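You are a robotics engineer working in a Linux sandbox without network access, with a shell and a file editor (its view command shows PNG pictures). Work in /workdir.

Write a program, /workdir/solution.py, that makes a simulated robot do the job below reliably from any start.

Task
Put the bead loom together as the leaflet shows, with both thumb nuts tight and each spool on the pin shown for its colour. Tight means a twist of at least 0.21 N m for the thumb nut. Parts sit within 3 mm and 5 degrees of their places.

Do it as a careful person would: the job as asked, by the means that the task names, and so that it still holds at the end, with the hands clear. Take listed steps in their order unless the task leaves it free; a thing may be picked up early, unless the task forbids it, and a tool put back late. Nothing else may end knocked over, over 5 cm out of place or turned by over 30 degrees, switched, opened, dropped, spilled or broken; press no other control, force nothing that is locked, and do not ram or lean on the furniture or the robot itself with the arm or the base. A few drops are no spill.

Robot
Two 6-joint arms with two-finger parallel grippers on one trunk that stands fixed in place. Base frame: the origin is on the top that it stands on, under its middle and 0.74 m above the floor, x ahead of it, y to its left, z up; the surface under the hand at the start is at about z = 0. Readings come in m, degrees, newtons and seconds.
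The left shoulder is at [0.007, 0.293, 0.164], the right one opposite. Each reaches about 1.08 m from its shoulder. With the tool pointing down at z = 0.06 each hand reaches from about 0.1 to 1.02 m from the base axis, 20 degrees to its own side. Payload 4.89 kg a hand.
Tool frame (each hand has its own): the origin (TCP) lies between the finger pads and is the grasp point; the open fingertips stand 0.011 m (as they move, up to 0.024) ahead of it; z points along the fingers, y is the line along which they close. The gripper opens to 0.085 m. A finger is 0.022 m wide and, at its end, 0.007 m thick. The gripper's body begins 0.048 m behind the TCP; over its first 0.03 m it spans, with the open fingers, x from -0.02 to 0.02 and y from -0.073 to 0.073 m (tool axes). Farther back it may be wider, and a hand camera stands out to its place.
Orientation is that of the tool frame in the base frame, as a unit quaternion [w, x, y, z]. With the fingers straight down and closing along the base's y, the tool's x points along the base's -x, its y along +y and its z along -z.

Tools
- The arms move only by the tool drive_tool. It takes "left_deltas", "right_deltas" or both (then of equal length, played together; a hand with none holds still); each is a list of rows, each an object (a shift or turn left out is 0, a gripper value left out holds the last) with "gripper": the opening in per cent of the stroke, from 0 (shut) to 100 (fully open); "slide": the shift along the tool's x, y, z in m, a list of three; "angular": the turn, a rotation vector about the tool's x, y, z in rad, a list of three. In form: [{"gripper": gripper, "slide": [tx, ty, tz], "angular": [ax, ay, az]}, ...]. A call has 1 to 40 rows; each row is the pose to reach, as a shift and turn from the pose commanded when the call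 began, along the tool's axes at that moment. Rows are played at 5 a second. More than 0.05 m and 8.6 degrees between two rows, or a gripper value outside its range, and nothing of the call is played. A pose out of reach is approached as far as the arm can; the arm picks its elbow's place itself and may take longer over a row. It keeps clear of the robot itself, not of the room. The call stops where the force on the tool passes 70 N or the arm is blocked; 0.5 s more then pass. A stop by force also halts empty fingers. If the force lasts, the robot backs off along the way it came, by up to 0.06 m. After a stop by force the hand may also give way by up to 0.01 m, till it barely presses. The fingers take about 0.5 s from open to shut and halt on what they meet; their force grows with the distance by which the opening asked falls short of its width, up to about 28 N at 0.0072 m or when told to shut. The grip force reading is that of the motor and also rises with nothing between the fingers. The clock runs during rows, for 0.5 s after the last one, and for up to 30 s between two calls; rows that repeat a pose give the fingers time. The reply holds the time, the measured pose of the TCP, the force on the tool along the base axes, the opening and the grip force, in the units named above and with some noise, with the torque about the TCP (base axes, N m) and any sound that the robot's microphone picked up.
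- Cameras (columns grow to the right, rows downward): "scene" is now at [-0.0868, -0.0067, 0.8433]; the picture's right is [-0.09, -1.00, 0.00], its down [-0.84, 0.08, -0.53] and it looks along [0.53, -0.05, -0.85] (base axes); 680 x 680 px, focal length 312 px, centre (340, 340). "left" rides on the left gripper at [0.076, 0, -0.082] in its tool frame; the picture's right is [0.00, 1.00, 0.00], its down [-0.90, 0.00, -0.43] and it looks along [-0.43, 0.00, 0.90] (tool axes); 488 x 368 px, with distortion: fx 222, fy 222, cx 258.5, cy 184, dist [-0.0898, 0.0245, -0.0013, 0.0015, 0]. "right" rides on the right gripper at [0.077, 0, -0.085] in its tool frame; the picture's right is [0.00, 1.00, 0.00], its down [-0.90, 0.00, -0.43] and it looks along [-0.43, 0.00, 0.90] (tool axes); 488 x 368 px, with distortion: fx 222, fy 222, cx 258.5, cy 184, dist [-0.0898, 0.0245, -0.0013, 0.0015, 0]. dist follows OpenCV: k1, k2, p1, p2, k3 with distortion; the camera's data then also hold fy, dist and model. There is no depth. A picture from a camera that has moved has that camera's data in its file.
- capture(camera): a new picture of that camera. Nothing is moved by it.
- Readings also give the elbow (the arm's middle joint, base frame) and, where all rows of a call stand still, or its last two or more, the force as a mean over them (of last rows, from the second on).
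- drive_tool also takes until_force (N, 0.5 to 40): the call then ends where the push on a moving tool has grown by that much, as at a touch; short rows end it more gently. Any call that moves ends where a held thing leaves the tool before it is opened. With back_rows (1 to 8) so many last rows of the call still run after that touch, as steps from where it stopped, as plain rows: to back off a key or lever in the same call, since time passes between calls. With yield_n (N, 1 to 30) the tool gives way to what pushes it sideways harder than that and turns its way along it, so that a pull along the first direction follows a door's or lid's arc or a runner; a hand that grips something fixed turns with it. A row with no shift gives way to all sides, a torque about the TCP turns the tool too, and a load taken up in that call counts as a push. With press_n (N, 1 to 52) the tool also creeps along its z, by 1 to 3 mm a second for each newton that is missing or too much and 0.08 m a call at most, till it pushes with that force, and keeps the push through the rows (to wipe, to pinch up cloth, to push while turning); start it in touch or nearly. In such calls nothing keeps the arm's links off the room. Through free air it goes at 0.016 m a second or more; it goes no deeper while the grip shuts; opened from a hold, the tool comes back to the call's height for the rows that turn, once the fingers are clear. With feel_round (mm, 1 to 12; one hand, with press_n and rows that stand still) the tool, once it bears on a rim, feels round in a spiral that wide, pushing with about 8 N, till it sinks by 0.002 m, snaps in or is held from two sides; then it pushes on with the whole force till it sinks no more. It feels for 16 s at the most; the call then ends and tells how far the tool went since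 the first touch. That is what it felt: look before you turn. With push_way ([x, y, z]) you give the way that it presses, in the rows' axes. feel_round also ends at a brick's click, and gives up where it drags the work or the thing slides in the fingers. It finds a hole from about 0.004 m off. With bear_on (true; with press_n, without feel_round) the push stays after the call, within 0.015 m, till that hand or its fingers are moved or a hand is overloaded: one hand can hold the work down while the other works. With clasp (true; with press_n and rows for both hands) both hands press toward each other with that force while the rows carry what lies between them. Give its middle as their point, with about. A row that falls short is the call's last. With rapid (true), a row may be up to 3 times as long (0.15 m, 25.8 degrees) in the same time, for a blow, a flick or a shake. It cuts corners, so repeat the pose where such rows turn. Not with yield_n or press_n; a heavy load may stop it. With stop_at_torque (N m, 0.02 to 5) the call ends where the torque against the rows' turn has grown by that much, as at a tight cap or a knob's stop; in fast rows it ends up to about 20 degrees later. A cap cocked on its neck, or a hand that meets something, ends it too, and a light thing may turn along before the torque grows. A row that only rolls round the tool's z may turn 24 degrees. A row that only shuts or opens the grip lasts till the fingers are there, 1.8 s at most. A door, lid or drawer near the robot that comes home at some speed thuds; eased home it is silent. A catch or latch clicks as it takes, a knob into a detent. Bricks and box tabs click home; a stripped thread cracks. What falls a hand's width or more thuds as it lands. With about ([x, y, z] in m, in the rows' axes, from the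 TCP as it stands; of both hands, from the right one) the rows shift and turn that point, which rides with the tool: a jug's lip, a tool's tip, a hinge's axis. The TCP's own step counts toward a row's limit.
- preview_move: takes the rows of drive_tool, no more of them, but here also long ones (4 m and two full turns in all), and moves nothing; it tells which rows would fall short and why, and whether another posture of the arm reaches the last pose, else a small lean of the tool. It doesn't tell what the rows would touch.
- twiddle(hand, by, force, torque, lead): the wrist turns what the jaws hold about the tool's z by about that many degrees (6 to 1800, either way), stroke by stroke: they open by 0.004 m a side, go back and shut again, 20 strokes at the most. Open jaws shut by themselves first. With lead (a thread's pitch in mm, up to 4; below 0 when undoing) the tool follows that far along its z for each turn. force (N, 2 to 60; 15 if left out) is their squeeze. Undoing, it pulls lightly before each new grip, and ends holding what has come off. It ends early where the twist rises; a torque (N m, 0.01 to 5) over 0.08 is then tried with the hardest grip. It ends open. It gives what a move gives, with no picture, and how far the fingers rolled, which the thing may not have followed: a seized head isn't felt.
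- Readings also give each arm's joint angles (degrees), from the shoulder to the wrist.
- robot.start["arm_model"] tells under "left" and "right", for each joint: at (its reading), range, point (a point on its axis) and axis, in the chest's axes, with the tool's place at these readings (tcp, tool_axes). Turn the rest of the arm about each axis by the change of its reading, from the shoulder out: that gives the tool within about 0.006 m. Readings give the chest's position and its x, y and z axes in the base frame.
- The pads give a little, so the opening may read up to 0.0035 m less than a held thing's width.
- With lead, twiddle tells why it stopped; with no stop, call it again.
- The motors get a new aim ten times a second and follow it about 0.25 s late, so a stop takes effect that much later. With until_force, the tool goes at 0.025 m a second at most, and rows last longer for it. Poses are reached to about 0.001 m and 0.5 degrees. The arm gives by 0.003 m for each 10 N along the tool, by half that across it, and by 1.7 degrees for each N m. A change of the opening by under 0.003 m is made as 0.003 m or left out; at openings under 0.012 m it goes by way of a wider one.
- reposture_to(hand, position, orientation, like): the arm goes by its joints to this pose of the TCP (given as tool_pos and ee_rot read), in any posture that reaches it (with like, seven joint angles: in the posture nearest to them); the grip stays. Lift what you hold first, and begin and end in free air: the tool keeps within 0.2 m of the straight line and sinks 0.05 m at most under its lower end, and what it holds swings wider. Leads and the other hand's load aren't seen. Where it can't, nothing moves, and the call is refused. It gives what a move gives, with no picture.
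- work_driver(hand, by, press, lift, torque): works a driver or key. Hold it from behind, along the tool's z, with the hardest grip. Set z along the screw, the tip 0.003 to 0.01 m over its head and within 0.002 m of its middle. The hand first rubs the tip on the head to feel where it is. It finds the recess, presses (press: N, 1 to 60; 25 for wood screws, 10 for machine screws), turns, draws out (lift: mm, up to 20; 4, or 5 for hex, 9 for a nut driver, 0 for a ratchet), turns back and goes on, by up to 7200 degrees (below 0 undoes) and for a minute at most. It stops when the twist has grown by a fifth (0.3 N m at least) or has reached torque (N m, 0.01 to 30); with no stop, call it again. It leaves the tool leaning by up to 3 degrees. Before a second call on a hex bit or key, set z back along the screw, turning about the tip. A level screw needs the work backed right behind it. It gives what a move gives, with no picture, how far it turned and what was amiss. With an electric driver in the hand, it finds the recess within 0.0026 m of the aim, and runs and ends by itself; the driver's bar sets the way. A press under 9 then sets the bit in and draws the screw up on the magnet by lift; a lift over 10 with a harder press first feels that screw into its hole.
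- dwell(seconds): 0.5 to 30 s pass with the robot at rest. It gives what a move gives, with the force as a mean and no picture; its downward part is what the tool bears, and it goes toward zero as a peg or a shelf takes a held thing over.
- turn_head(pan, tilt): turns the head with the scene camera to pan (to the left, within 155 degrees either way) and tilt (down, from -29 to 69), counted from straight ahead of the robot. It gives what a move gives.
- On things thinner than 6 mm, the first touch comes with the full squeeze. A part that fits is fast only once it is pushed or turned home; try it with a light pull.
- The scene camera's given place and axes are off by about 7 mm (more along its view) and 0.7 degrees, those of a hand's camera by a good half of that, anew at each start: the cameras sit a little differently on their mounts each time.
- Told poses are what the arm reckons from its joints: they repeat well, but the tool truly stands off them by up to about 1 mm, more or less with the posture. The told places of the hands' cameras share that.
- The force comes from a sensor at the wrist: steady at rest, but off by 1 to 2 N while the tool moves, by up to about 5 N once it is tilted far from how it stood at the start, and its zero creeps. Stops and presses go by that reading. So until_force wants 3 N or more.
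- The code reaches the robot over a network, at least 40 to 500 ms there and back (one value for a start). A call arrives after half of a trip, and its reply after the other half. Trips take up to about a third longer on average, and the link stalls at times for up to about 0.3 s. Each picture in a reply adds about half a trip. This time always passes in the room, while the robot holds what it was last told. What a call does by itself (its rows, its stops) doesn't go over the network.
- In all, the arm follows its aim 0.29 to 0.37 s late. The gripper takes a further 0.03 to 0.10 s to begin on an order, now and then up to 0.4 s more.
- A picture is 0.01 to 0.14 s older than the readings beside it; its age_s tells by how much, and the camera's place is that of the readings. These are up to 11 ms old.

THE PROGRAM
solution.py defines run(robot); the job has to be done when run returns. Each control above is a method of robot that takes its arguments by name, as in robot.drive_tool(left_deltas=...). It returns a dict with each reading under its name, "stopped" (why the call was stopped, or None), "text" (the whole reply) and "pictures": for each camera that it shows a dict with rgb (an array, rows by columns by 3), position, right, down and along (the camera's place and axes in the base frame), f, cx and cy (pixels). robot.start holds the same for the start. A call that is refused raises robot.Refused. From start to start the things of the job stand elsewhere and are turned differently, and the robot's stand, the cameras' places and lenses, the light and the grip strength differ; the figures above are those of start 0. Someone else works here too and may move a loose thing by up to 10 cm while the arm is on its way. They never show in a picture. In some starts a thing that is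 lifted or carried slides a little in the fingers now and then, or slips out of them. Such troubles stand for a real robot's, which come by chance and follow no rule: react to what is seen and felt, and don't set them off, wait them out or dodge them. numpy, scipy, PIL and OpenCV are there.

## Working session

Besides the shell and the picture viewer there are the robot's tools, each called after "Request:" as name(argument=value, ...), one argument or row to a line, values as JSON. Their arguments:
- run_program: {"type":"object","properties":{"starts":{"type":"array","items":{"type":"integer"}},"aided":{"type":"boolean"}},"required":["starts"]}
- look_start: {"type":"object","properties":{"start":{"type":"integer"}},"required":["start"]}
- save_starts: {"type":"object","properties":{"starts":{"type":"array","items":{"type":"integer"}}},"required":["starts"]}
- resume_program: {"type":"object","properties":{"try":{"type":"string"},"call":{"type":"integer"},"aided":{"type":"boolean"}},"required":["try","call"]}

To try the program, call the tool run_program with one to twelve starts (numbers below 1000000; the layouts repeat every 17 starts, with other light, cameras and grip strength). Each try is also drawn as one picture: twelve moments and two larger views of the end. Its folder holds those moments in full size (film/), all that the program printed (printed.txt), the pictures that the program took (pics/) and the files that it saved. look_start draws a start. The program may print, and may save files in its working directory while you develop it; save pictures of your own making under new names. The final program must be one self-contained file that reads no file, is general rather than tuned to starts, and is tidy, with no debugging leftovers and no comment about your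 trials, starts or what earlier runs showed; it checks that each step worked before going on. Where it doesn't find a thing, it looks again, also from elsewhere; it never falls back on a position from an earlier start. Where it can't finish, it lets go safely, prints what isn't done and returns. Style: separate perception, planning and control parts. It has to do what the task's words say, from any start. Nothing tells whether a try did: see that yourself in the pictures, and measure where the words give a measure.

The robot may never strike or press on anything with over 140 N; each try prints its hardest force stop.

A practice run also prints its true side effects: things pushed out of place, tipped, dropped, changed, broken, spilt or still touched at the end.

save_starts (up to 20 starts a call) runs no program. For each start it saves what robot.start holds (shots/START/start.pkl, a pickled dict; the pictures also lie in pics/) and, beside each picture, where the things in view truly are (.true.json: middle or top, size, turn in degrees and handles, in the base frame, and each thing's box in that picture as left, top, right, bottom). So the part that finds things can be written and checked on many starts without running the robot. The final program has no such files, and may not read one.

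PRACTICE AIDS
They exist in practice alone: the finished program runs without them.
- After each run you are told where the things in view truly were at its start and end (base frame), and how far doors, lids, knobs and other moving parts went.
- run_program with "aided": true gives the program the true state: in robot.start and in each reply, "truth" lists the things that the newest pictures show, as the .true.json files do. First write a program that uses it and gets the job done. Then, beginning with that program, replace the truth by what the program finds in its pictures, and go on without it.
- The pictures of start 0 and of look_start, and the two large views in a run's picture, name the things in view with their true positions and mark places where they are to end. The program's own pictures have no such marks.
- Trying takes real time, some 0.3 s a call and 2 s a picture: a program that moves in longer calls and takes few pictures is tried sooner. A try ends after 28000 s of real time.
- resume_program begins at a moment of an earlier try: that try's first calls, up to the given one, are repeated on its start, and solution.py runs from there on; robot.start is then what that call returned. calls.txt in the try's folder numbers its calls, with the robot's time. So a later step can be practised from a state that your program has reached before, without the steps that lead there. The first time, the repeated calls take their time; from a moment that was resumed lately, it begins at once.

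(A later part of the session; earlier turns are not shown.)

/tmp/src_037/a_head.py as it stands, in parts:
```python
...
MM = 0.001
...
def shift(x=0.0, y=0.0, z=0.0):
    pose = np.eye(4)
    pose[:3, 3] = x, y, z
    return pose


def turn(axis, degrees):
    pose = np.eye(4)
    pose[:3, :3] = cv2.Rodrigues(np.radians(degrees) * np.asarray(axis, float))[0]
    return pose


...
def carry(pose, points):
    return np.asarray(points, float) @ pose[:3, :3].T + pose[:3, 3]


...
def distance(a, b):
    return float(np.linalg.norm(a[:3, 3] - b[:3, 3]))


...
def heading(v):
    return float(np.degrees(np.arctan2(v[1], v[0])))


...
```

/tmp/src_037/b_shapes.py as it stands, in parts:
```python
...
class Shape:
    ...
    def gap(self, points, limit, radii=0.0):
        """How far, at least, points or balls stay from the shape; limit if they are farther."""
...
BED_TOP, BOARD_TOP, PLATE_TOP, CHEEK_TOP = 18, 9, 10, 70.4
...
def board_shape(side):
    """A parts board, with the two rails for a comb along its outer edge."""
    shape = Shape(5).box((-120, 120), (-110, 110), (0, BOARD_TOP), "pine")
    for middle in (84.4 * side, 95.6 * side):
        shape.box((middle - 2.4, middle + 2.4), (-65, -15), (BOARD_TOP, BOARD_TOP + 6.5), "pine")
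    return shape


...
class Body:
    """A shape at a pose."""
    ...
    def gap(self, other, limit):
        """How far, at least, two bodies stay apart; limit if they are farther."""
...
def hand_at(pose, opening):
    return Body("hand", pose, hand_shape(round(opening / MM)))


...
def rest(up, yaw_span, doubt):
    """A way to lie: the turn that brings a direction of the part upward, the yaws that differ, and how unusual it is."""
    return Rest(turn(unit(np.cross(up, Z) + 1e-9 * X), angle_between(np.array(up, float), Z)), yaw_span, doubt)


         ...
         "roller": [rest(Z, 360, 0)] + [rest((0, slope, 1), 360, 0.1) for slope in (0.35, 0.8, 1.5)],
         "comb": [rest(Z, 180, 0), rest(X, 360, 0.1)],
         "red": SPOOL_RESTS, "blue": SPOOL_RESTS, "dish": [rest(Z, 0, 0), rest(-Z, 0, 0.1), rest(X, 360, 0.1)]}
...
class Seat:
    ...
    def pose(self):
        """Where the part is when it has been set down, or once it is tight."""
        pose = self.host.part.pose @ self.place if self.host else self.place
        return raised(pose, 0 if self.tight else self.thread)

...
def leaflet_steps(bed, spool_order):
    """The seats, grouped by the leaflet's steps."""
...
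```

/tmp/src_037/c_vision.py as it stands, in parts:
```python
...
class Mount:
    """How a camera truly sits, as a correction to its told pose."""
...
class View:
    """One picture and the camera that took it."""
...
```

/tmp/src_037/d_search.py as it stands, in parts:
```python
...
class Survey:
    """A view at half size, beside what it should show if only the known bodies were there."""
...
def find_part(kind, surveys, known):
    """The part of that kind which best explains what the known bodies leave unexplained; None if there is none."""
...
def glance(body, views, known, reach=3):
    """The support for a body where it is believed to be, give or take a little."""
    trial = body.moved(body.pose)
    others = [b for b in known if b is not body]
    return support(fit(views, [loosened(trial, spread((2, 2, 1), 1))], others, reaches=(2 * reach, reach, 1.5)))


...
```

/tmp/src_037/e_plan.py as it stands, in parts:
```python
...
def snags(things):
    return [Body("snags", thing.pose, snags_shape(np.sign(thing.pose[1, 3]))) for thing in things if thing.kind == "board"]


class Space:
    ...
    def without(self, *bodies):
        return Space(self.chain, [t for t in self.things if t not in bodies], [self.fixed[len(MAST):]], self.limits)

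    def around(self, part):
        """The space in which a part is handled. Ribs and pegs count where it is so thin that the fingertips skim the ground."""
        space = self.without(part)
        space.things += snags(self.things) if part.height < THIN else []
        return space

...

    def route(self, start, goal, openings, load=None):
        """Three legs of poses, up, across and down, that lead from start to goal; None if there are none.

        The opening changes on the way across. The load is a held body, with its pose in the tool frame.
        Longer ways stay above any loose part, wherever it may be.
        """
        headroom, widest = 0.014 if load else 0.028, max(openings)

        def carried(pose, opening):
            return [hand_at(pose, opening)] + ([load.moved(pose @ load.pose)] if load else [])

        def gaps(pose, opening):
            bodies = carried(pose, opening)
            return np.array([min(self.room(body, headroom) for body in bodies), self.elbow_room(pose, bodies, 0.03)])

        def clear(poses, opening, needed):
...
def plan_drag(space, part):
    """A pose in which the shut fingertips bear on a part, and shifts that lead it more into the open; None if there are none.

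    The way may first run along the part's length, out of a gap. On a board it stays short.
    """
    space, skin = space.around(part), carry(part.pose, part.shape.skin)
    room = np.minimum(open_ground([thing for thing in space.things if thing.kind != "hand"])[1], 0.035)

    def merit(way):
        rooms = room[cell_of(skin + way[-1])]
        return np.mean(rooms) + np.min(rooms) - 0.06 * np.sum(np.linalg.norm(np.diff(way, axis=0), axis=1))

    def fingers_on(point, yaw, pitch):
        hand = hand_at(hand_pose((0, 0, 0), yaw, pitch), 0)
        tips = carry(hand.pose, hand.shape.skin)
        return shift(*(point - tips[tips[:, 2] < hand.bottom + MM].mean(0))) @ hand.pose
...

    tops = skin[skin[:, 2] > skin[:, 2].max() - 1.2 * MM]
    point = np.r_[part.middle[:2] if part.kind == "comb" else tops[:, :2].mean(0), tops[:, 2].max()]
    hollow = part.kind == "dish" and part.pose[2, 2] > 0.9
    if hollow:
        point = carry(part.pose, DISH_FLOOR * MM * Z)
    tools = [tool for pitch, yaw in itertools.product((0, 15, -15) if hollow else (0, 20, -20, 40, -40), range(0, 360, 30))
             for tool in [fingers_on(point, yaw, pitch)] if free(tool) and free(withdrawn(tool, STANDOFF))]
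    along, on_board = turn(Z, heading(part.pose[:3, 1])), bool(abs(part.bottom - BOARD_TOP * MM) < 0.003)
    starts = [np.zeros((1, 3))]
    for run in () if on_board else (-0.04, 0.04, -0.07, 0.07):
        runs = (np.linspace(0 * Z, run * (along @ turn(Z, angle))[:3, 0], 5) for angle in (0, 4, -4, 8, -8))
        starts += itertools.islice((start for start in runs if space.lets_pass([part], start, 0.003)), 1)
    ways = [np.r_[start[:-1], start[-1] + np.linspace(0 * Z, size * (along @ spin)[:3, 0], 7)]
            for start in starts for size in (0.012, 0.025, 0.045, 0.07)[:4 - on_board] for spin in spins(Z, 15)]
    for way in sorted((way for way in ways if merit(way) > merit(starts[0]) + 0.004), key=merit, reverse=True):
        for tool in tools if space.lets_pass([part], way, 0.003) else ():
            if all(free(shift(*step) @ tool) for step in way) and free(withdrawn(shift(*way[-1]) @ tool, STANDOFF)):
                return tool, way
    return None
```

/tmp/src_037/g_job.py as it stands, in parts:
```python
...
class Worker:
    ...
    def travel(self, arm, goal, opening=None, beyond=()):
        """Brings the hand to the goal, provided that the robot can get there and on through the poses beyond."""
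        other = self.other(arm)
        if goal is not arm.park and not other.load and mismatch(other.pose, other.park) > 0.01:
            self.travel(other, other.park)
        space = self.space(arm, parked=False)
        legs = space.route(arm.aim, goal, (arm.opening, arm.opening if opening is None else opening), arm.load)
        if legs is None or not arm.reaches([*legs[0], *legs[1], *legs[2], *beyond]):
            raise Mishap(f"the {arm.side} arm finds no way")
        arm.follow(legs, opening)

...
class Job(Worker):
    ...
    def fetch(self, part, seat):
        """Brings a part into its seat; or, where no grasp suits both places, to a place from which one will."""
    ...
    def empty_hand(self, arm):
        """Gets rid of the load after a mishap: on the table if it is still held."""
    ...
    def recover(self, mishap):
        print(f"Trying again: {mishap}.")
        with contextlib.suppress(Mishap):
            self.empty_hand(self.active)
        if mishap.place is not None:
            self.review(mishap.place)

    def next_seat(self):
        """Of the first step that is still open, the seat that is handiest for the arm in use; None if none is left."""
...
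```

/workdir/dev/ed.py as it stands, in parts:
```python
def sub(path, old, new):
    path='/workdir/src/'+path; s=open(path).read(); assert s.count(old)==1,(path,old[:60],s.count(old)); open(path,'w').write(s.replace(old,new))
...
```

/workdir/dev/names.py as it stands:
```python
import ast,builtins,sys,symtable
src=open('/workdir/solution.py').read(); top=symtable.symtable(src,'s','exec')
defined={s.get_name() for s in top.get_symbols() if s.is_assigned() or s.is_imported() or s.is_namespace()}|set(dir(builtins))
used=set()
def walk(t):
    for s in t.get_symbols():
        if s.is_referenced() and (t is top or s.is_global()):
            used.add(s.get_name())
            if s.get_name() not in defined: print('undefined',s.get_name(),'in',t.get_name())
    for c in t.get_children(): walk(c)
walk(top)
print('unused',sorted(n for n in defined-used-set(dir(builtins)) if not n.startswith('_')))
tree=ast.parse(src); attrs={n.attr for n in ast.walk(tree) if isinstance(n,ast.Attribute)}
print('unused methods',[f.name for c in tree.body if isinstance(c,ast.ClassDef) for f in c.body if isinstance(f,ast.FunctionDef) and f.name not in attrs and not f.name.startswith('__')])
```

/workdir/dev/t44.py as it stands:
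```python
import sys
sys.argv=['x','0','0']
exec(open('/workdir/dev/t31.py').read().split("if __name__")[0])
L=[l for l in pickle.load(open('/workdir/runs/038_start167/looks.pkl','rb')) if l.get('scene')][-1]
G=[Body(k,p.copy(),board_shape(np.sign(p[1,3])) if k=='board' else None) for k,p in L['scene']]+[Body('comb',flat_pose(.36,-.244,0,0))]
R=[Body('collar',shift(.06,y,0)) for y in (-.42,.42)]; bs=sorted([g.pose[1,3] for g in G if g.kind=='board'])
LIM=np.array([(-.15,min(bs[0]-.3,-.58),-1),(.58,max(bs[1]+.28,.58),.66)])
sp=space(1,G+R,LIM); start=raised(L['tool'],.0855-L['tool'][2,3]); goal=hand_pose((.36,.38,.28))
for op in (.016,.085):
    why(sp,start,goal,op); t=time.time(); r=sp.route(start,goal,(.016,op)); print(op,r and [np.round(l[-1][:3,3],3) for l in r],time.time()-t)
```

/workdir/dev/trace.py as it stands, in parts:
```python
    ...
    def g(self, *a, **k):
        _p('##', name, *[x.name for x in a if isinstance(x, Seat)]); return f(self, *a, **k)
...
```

View /tmp/a.png

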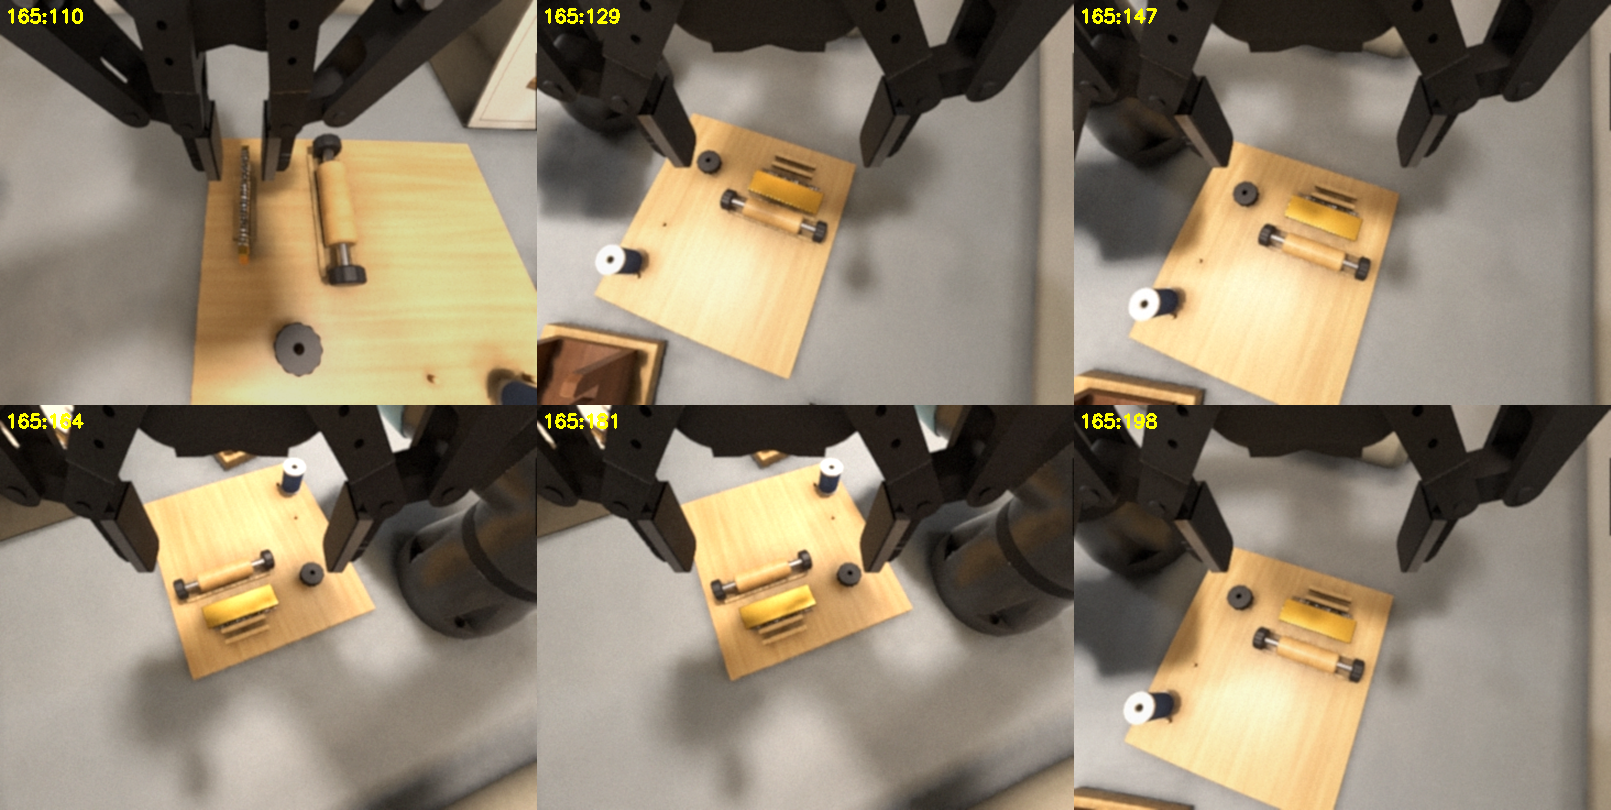

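```bash
cd /workdir; cat > /tmp/e4.py <<'EOF'
exec(open('/workdir/dev/ed.py').read())
sub('e_plan.py', '''    def route(self, start, goal, openings, load=None):
''', '''    def route(self, start, goal, openings, load=None, headroom=None):
''')
sub('e_plan.py', '''        The opening changes on the way across. The load is a held body, with its pose in the tool frame.
        Longer ways stay above any loose part, wherever it may be.
        """
        headroom, widest = 0.014 if load else 0.028, max(openings)
''', '''        The opening changes on the way across, which keeps the headroom to all things. The load is a held body, with its pose
        in the tool frame. Longer ways stay above any loose part, wherever it may be.
        """
        headroom, widest = headroom or (0.014 if load else 0.028), max(openings)
''')
sub('g_job.py', '''        legs = space.route(arm.aim, goal, (arm.opening, arm.opening if opening is None else opening), arm.load)
''', '''        legs = space.route(arm.aim, goal, (arm.opening, arm.opening if opening is None else opening), arm.load)
        if legs is None and goal is arm.park:  # A hand may have brought its load to a place that is too narrow for the usual gap.
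            legs, opening = space.route(arm.aim, goal, (arm.opening, arm.opening), arm.load, 0.01), None
''')
sub('g_job.py', '''            self.empty_hand(self.active)
        if mishap.place is not None:
''', '''            self.empty_hand(self.active)
            if mishap.place is None:
                self.travel(self.active, self.active.park)
        if mishap.place is not None:
''')
sub('b_shapes.py', '''"comb": [rest(Z, 180, 0), rest(X, 360, 0.1)],''', '''"comb": [rest(Z, 180, 0), rest(X, 360, 0.1)] + [rest((face, rise, 0), 360, 0.15) for face in (-1, 1) for rise in (0.45, 1.2, 6)],''')
sub('e_plan.py', '''out of a gap. On a board it stays short.
    """
    space, skin = space.around(part), carry(part.pose, part.shape.skin)
''', '''out of a gap.
    """
    space, skin = space.without(part), carry(part.pose, part.shape.skin)
    space.things += snags(space.things)
''')
sub('e_plan.py', '''    along, on_board = turn(Z, heading(part.pose[:3, 1])), bool(abs(part.bottom - BOARD_TOP * MM) < 0.003)
    starts = [np.zeros((1, 3))]
    for run in () if on_board else (-0.04, 0.04, -0.07, 0.07):
''', '''    along, starts = turn(Z, heading(part.pose[:3, 1])), [np.zeros((1, 3))]
    for run in (-0.04, 0.04, -0.07, 0.07):
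''')
sub('e_plan.py', '(0.012, 0.025, 0.045, 0.07)[:4 - on_board]', '(0.012, 0.025, 0.045, 0.07)')
EOF
python3 /tmp/e4.py; sed -n '/^class View/,/def project/p' src/c_vision.py; sed -n '/    def search/,/^    def /p' src/d_search.py; grep -n "RESTS" src/*.py | cut -c1-140
cat > dev/t45.py <<'EOF'
# replay looks of a traced run, search a kind, then plan: t45.py run kind first last
import sys
args=sys.argv[1:]; sys.argv=['x','0','0']
exec(open('/workdir/dev/t31.py').read().split("if __name__")[0])
run,kind,a,b=args[0],args[1],int(args[2]),int(args[3])
LL=[l for l in pickle.load(open(f'/workdir/runs/{run}/looks.pkl','rb')) if l.get('scene')]; L=[l for l in LL if a<=l['n']<=b]
pngs={tuple(np.round(json.load(open(p[:-4]+'.json'))['position'],4)):p for p in sorted(glob.glob(f'/workdir/runs/{run}/pics/*t.png'))}
V=[]
for l in L:
    m=Mount(); m.correction=l['mount']; pic=dict(l['pic'],rgb=cv2.imread(pngs[tuple(np.round(l['pic']['position'],4))])[...,::-1].copy())
    V.append(View(pic,m,[hand_at(l['tool'],l['opening'])]+[hand_at(p,.085) if k=='hand' else Body(k,p) for k,p in l['blockers']]))
G=[Body(k,p.copy(),board_shape(np.sign(p[1,3])) if k=='board' else None) for k,p in L[-1]['scene']]
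S=[Survey(v,G) for v in V]; t=time.time(); p=find_part(kind,S,G); print(len(V),'views %.1fs'%(time.time()-t), p and (np.round(p.middle*1000), np.round(p.pose[2,:3],2), glance(p,V,G)))
print([(x['centre'],x['yaw'],x['tilt'],x['foot_top_z']) for x in L[-1]['truth'] if kind in x['name']])
if p and len(args)>4:
    R=[Body('collar',shift(.06,y,0)) for y in (-.42,.42)]; bs=sorted([g.pose[1,3] for g in G if g.kind=='board'])
    LIM=np.array([(-.15,min(bs[0]-.3,-.58),-1),(.58,max(bs[1]+.28,.58),.66)]); st=leaflet_steps(G[0],('red','blue'))
    for s in st[0]: s.part=min((g for g in G if g.kind=='frame'),key=lambda g:distance(g.pose,s.pose))
    seat=min(st[3],key=lambda s:np.linalg.norm(s.pose[:3,3]-p.middle)); print(fetch(p,seat,G+[p],R,LIM))
EOF
export OMP_NUM_THREADS=1 OPENBLAS_NUM_THREADS=1; (python3 dev/t45.py 038_start163 comb 337 350 plan > /tmp/o1 2>&1 &  python3 dev/t45.py 038_start163 comb 228 262 plan > /tmp/o2 2>&1; wait); cat /tmp/o1 /tmp/o2; sed -i 's/r=sp.route(start,goal,(.016,op))/r=sp.route(start,goal,(.016,op),None,.01)/; s/why(sp,start,goal,op); //' dev/t44.py; python3 dev/t44.py
```

```text
class View:
    """One picture and the camera that took it."""

    def __init__(self, picture, mount, blockers=()):
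        self.image = np.asarray(picture["rgb"], np.float32)
        self.told = shift(*picture["position"])
        u, _, vt = np.linalg.svd(np.array([picture["right"], picture["down"], picture["along"]], float).T)
        self.told[:3, :3] = u @ vt
        self.focal = np.array([picture["f"], picture.get("fy", picture["f"])], float)
        self.centre = np.array([picture["cx"], picture["cy"]], float) - 0.5
        self.lens = np.array(picture.get("dist", np.zeros(5)), float)
        self.mount, self.blockers = mount, list(blockers)

    @property
    def pose(self):
        return self.told @ self.mount.correction

    def pixels_of(self, seen):
        """Pixels of points that are given in the camera's own axes."""
        depth = np.maximum(seen[..., 2], 1e-3)
        x, y = seen[..., 0] / depth, seen[..., 1] / depth
        k1, k2, p1, p2, k3 = self.lens
        r2 = np.minimum(x * x + y * y, 9.0)
        gain = 1 + r2 * (k1 + r2 * (k2 + r2 * k3))
        bent = np.stack([x * gain + 2 * p1 * x * y + p2 * (r2 + 2 * x * x),
                         y * gain + p1 * (r2 + 2 * y * y) + 2 * p2 * x * y], -1)
        return bent * self.focal + self.centre

    def project(self, points):
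    def search(self, views):
        """Looks for all parts whose place is unknown."""
        surveys = [Survey(view, self.visible) for view in views] if self.missing else []
        for kind in self.missing:
            part = find_part(kind, surveys, self.visible)
            if part:
                self.parts.append(part)
                for survey in surveys:
                    survey.add([part])

    def reseat(self):
src/b_shapes.py:310:SPOOL_RESTS = [rest(Z, 0, 0), rest(X, 180, 0.05)]
src/b_shapes.py:311:RESTS = {"frame": [rest(Z, 360, 0)] + [rest(up, 360, 0.1) for up in (-X, Y, -Y, -Z, (1, 0, -0.8))],
src/b_shapes.py:315:         "red": SPOOL_RESTS, "blue": SPOOL_RESTS, "dish": [rest(Z, 0, 0), rest(-Z, 0, 0.1), rest(X, 360, 0.1)]}
src/d_search.py:270:    up = max((pose[:3, :3] @ way.turn[2, :3] for pose in poses for way in RESTS[body.kind]), key=lambda way_up: way_up[2
src/d_search.py:338:    for level, ways in ((ground, RESTS[kind][:1]), (ground, RESTS[kind][1:]), (perches(known), RESTS[kind][:2])):
src/d_search.py:511:        glances = [(part, *glance(part, views, self.visible)) for kind in RESTS for part in self.loose(kind)]
src/e_plan.py:406:    ways = [way for way in RESTS[body.kind] if np.abs(way.turn[2]).max() > 0.99 and way.turn[2, 2] > body.pose[2, 2] - 0.5
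3 views 16.9s (array([328.,  42.,  66.]), array([-0.01,  1.  , -0.  ]), (0.7125236988067627, 421))
[([0.328, 0.041, 0.069], -103.0, 90, [0.028, 0.111]), ([0.331, -0.216, 0.088], 94.0, 0, [0.072, 0.103])]
(True, ['L c10 w6 45/45'])
11 views 41.3s (array([328.,  42.,  70.]), array([-0.  ,  1.  ,  0.01]), (0.8168259263038635, 1033))
[([0.328, 0.041, 0.069], -103.0, 90, [0.028, 0.111]), ([0.331, -0.216, 0.088], 94.0, 0, [0.072, 0.103])]
(True, ['L c8 w6 45/45'])
0.016 [array([ 0.359, -0.244,  0.124]), array([0.36, 0.38, 0.28]), array([0.36, 0.38, 0.28])] 0.16126608848571777
0.085 [array([ 0.359, -0.244,  0.111]), array([0.36, 0.38, 0.28]), array([0.36, 0.38, 0.28])] 0.23950910568237305
```

```bash
cd /workdir; ls; cat dev/build.sh; dev/build.sh; python3 dev/names.py; wc -l solution.py src/*.py; nproc
```

```text
dev
pics
runs
shots
solution.py
src
start0
#!/bin/bash
# build.sh [extra file appended]
cd /workdir; cat src/*.py $@ > solution.py; python3 -c "import ast;ast.parse(open('/workdir/solution.py').read())" && wc -l solution.py
2326 solution.py
unused ['run']
unused methods []
  2326 solution.py
    92 src/a_head.py
   382 src/b_shapes.py
   233 src/c_vision.py
   520 src/d_search.py
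   454 src/e_plan.py
   166 src/f_control.py
   479 src/g_job.py
  4652 total
2
```

```bash
cd /workdir; diff -ru /tmp/src_032 src | head -600
```

```text
diff -ru /tmp/src_032/b_shapes.py src/b_shapes.py
--- /tmp/src_032/b_shapes.py	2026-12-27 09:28:22.356626396 +0000
+++ src/b_shapes.py	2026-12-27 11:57:44.355214330 +0000
@@ -137,6 +137,17 @@
     return shape
 
 
+@functools.lru_cache(maxsize=None)
+def snags_shape(side):
+    """The two low ribs and the two pegs of a parts board, with a margin all round."""
+    shape = Shape()
+    for middle in (13 * side, 35.5 * side):
+        shape.box((middle - 3.5, middle + 3.5), (-92, 12), (BOARD_TOP, BOARD_TOP + 5), "pine")
+    for middle in (-22 * side, -82 * side):
+        shape.cylinder((middle, 69), 4, BOARD_TOP, BOARD_TOP + 6, "pine")
+    return shape
+
+
 def frame_shape():
     """The cheeks are at the +x end."""
     shape = Shape().box((-50, 50), (-42, 42), (0.8, PLATE_TOP), "walnut")
@@ -251,6 +262,10 @@
     def bottom(self):
         return carry(self.pose, self.shape.skin)[:, 2].min()
 
+    @property
+    def height(self):
+        return np.ptp(carry(self.pose, self.shape.skin)[:, 2])
+
     def moved(self, pose):
         return Body(self.kind, pose, self.shape)
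 
@@ -296,7 +311,7 @@
 RESTS = {"frame": [rest(Z, 360, 0)] + [rest(up, 360, 0.1) for up in (-X, Y, -Y, -Z, (1, 0, -0.8))],
          "nut": [rest(Z, 0, 0), rest(-Z, 0, 0.05)] + [rest((1, 0, up), 360, 0.1) for up in (1.5, 0.63, 0, -0.5)],
          "roller": [rest(Z, 360, 0)] + [rest((0, slope, 1), 360, 0.1) for slope in (0.35, 0.8, 1.5)],
-         "comb": [rest(Z, 180, 0), rest(X, 360, 0.1)],
+         "comb": [rest(Z, 180, 0), rest(X, 360, 0.1)] + [rest((face, rise, 0), 360, 0.15) for face in (-1, 1) for rise in (0.45, 1.2, 6)],
          "red": SPOOL_RESTS, "blue": SPOOL_RESTS, "dish": [rest(Z, 0, 0), rest(-Z, 0, 0.1), rest(X, 360, 0.1)]}
 SPOOL_SYMMETRIES = [spin @ flip for spin in spins(Z, 15) for flip in spins(X, 180)]
 SYMMETRIES = {"frame": spins(Z, 360), "comb": spins(Z, 180), "nut": spins(Z, 15), "dish": spins(Z, 15),
diff -ru /tmp/src_032/e_plan.py src/e_plan.py
--- /tmp/src_032/e_plan.py	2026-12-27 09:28:22.356581136 +0000
+++ src/e_plan.py	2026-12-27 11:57:44.366890389 +0000
@@ -9,7 +9,7 @@
 STROKE = 0.085
 CAMERA_IN_TOOL = shift(0.0766, 0, -0.085) @ turn(Y, -25.5) @ turn(Z, 90)
 STANDOFF, PARTING, SKIM, LIFT, HOVER, CRUISING = 0.045, 0.11, 0.0015, 0.025, 0.016, 0.1
-TIGHT, AMPLE, SELF_GAP, LEAST_SELF_GAP = 0.0012, 0.005, 0.018, 0.008
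+TIGHT, AMPLE, SELF_GAP, LEAST_SELF_GAP, THIN = 0.0012, 0.005, 0.018, 0.008, 0.012
 TABLE_MIDDLE, MEETING_POINT = np.array([0.28, 0.0]), np.array([0.3, 0.0, 0.2])
 
 Grasp = namedtuple("Grasp", "tool width cost")
@@ -80,6 +80,10 @@
     return [nudged(start, change * k / count) for k in range(1, count + 1)]
 
 
+def snags(things):
+    return [Body("snags", thing.pose, snags_shape(np.sign(thing.pose[1, 3]))) for thing in things if thing.kind == "board"]
+
+
 class Space:
     """What one arm has to keep clear of: things, the robot itself, and the limits of the work area."""
 
@@ -90,6 +94,12 @@
     def without(self, *bodies):
         return Space(self.chain, [t for t in self.things if t not in bodies], [self.fixed[len(MAST):]], self.limits)
 
+    def around(self, part):
+        """The space in which a part is handled. Ribs and pegs count where it is so thin that the fingertips skim the ground."""
+        space = self.without(part)
+        space.things += snags(self.things) if part.height < THIN else []
+        return space
+
     def room(self, body, limit):
         """The gap between a body and the things or the table."""
         limit = min(limit, body.bottom)
@@ -113,13 +123,13 @@
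             limit = thing.shape.gap(carry(inverse(thing.pose), outer[:, :3]), limit, outer[:, 3])
         return limit
 
-    def route(self, start, goal, openings, load=None):
+    def route(self, start, goal, openings, load=None, headroom=None):
         """Three legs of poses, up, across and down, that lead from start to goal; None if there are none.
 
-        The opening changes on the way across. The load is a held body, with its pose in the tool frame.
-        Longer ways stay above any loose part, wherever it may be.
+        The opening changes on the way across, which keeps the headroom to all things. The load is a held body, with its pose
+        in the tool frame. Longer ways stay above any loose part, wherever it may be.
         """
-        headroom, widest = 0.014 if load else 0.028, max(openings)
+        headroom, widest = headroom or (0.014 if load else 0.028), max(openings)
 
         def carried(pose, opening):
             return [hand_at(pose, opening)] + ([load.moved(pose @ load.pose)] if load else [])
@@ -275,7 +285,7 @@
     "roller": along_part([(0, y, 0) for y in (0, -14, 14)], X, 22, (7.5, 4.5), (0, 16, 0))
     + along_part([(0, y, 0) for y in (-54, 54)], X, 23, (7.5, 4.5), (0, 3, 0), cost=3),
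     "comb": along_part([(0, y, 18) for y in (0, -12, 12, -24, 24)], X, 5.6, (6, 2), (0, 16, 8))
-    + along_part([(0, y, 15.7) for y in (0, -14, 14, -28, 28, -40, 40)], Z, 31.4, (1.2,), (0, 12, 0), cost=3),
+    + along_part([(0, y, 15.7) for y in (0, -14, 14, -28, 28, -40, 40)], Z, 31.4, (1.2, -1.4), (2, 12, 0), cost=3),
     "red": SPOOL_GRASPS, "blue": SPOOL_GRASPS,
     "dish": pinches((0, 0, 10), Y, 47.7, (3, 0, -3), (0, 0, 10)) + pinches((0, 0, 10), Z, 20, (0,), (20, 20, 0), 6)
     + pinches((0, 21, 15), Y, 5.6, (5, 2.5), (3, 0, 5), 4)}
@@ -290,7 +300,7 @@
 
 def plan_transfer(space, part, seats, shunned):
     """The best way to take the part and to set it down in one of the seats, in all of which it lies the same way up."""
-    space, symmetries, grasps = space.without(part), np.array(SYMMETRIES[part.kind]), GRASPS[part.kind]
+    space, symmetries, grasps = space.around(part), np.array(SYMMETRIES[part.kind]), GRASPS[part.kind]
     least = [[lean_cost(pose @ symmetries @ grasp.tool).min() for pose in (part.pose, seats[0].pose)] for grasp in grasps]
     bounds = np.sum(least, 1) + [grasp.cost for grasp in grasps]
     budget, best = 28.0, None
@@ -339,7 +349,7 @@
 
 def plan_handover(spaces, part, seats, shunned):
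     """Two transfers that turn a part over: one arm takes it, and the other takes it from that one and sets it down."""
-    spaces, grasps = [space.without(part) for space in spaces], GRASPS[part.kind]
+    spaces, grasps = [space.around(part) for space in spaces], GRASPS[part.kind]
     takes = ((grasps[n], spaces[0].best_hold(part, grasps[n], LIFT, 20, shunned)) for n in leaning_order(part))
     takes = sorted(itertools.islice((entry for entry in takes if entry[1]), 24), key=lambda entry: entry[0].cost + entry[1].cost)
     onward = [grasps[n] for n in itertools.islice(leaning_order(part.moved(seats[0].pose)), 40)]
@@ -363,6 +373,8 @@
     heights = relief(things)
     taken = (heights > (BOARD_TOP + 1) * MM) | (cv2.dilate(heights, np.ones((3, 3))) > heights + MM) | ~in_work_area(CHART)
     taken |= CHART[..., 0] > min(thing.pose[0, 3] for thing in things if thing.kind == "leaflet") - 0.015
+    for snag in snags(things):
+        taken[cell_of(carry(snag.pose, snag.shape.skin))] = True
     return heights, CELL * cv2.distanceTransform((~taken).astype(np.uint8), cv2.DIST_L2, 5)
 
 
@@ -403,9 +415,10 @@
 def plan_drag(space, part):
     """A pose in which the shut fingertips bear on a part, and shifts that lead it more into the open; None if there are none.
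 
-    The way may first run along the part's length, out of a gap. On a board, which has small pegs, it stays short.
+    The way may first run along the part's length, out of a gap.
     """
     space, skin = space.without(part), carry(part.pose, part.shape.skin)
+    space.things += snags(space.things)
     room = np.minimum(open_ground([thing for thing in space.things if thing.kind != "hand"])[1], 0.035)
 
     def merit(way):
@@ -428,13 +441,12 @@
         point = carry(part.pose, DISH_FLOOR * MM * Z)
     tools = [tool for pitch, yaw in itertools.product((0, 15, -15) if hollow else (0, 20, -20, 40, -40), range(0, 360, 30))
              for tool in [fingers_on(point, yaw, pitch)] if free(tool) and free(withdrawn(tool, STANDOFF))]
-    along, on_board = turn(Z, heading(part.pose[:3, 1])), bool(abs(part.bottom - BOARD_TOP * MM) < 0.003)
-    starts = [np.zeros((1, 3))]
-    for run in () if on_board else (-0.04, 0.04, -0.07, 0.07):
+    along, starts = turn(Z, heading(part.pose[:3, 1])), [np.zeros((1, 3))]
+    for run in (-0.04, 0.04, -0.07, 0.07):
         runs = (np.linspace(0 * Z, run * (along @ turn(Z, angle))[:3, 0], 5) for angle in (0, 4, -4, 8, -8))
         starts += itertools.islice((start for start in runs if space.lets_pass([part], start, 0.003)), 1)
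     ways = [np.r_[start[:-1], start[-1] + np.linspace(0 * Z, size * (along @ spin)[:3, 0], 7)]
-            for start in starts for size in (0.012, 0.025, 0.045, 0.07)[:4 - on_board] for spin in spins(Z, 15)]
+            for start in starts for size in (0.012, 0.025, 0.045, 0.07) for spin in spins(Z, 15)]
     for way in sorted((way for way in ways if merit(way) > merit(starts[0]) + 0.004), key=merit, reverse=True):
         for tool in tools if space.lets_pass([part], way, 0.003) else ():
             if all(free(shift(*step) @ tool) for step in way) and free(withdrawn(shift(*way[-1]) @ tool, STANDOFF)):
diff -ru /tmp/src_032/g_job.py src/g_job.py
--- /tmp/src_032/g_job.py	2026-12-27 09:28:22.356666906 +0000
+++ src/g_job.py	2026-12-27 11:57:44.353156420 +0000
@@ -44,6 +44,8 @@
             self.travel(other, other.park)
         space = self.space(arm, parked=False)
         legs = space.route(arm.aim, goal, (arm.opening, arm.opening if opening is None else opening), arm.load)
+        if legs is None and goal is arm.park:  # A hand may have brought its load to a place that is too narrow for the usual gap.
+            legs, opening = space.route(arm.aim, goal, (arm.opening, arm.opening), arm.load, 0.01), None
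         if legs is None or not arm.reaches([*legs[0], *legs[1], *legs[2], *beyond]):
             raise Mishap(f"the {arm.side} arm finds no way")
         arm.follow(legs, opening)
@@ -96,13 +98,15 @@
         self.travel(arm, withdrawn(hold.tool, STANDOFF), hold.opening, beyond=[hold.tool, raised(hold.tool, LIFT)])
         if not self.scene.confirm(part, views + [self.look(arm)]):
             raise Mishap(f"the {part.name} is not where it was", part.middle)
-        hold = self.space(arm).without(part).hold(part, grasp, LIFT)
+        hold = self.space(arm).around(part).hold(part, grasp, LIFT)
         if hold is None:
             raise Mishap(f"there is no room to grip the {part.name} that way")
         arm.slide(arm.allowing_for_sag(withdrawn(hold.tool, STANDOFF - 0.008)), hold.opening)
         if arm.feel_to(hold.tool, 5, 4 * MM) > 3 * MM:
             arm.slide(withdrawn(hold.tool, STANDOFF))
             raise Mishap(f"the fingers met something on the way to the {part.name}", part.middle)
+        if part.height < THIN:  # The tips have to touch the ground, or they may ride up over the part's edge.
+            arm.feel_to(raised(hold.tool, -0.009), 3, 0.8 * MM)
         arm.grip(grasp.width - SQUEEZE)
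         self.scene.parts.remove(part)
         in_hand = inverse(nudged(grasp.tool, difference(hold.tool, arm.pose) * (1, 0, 1, 0, 1, 0)))
@@ -120,7 +124,7 @@
         """Brings the load to a hold in mid air, where the other hand takes it."""
         taker, grasp = self.other(giver), transfer.grasp
         self.travel(giver, given.tool)
-        tool = giver.pose @ inverse(given.tool) @ transfer.take.tool
+        tool = giver.held.pose @ grasp.tool
         self.travel(taker, withdrawn(tool, PARTING), transfer.take.opening, beyond=[tool])
         taker.slide(taker.allowing_for_sag(withdrawn(tool, 0.03)), step=0.015)
         if giver.holding and taker.feel_to(tool, 4, 3 * MM) < 3 * MM:
@@ -422,6 +426,8 @@
         print(f"Trying again: {mishap}.")
         with contextlib.suppress(Mishap):
             self.empty_hand(self.active)
+            if mishap.place is None:
+                self.travel(self.active, self.active.park)
         if mishap.place is not None:
             self.review(mishap.place)
 
```

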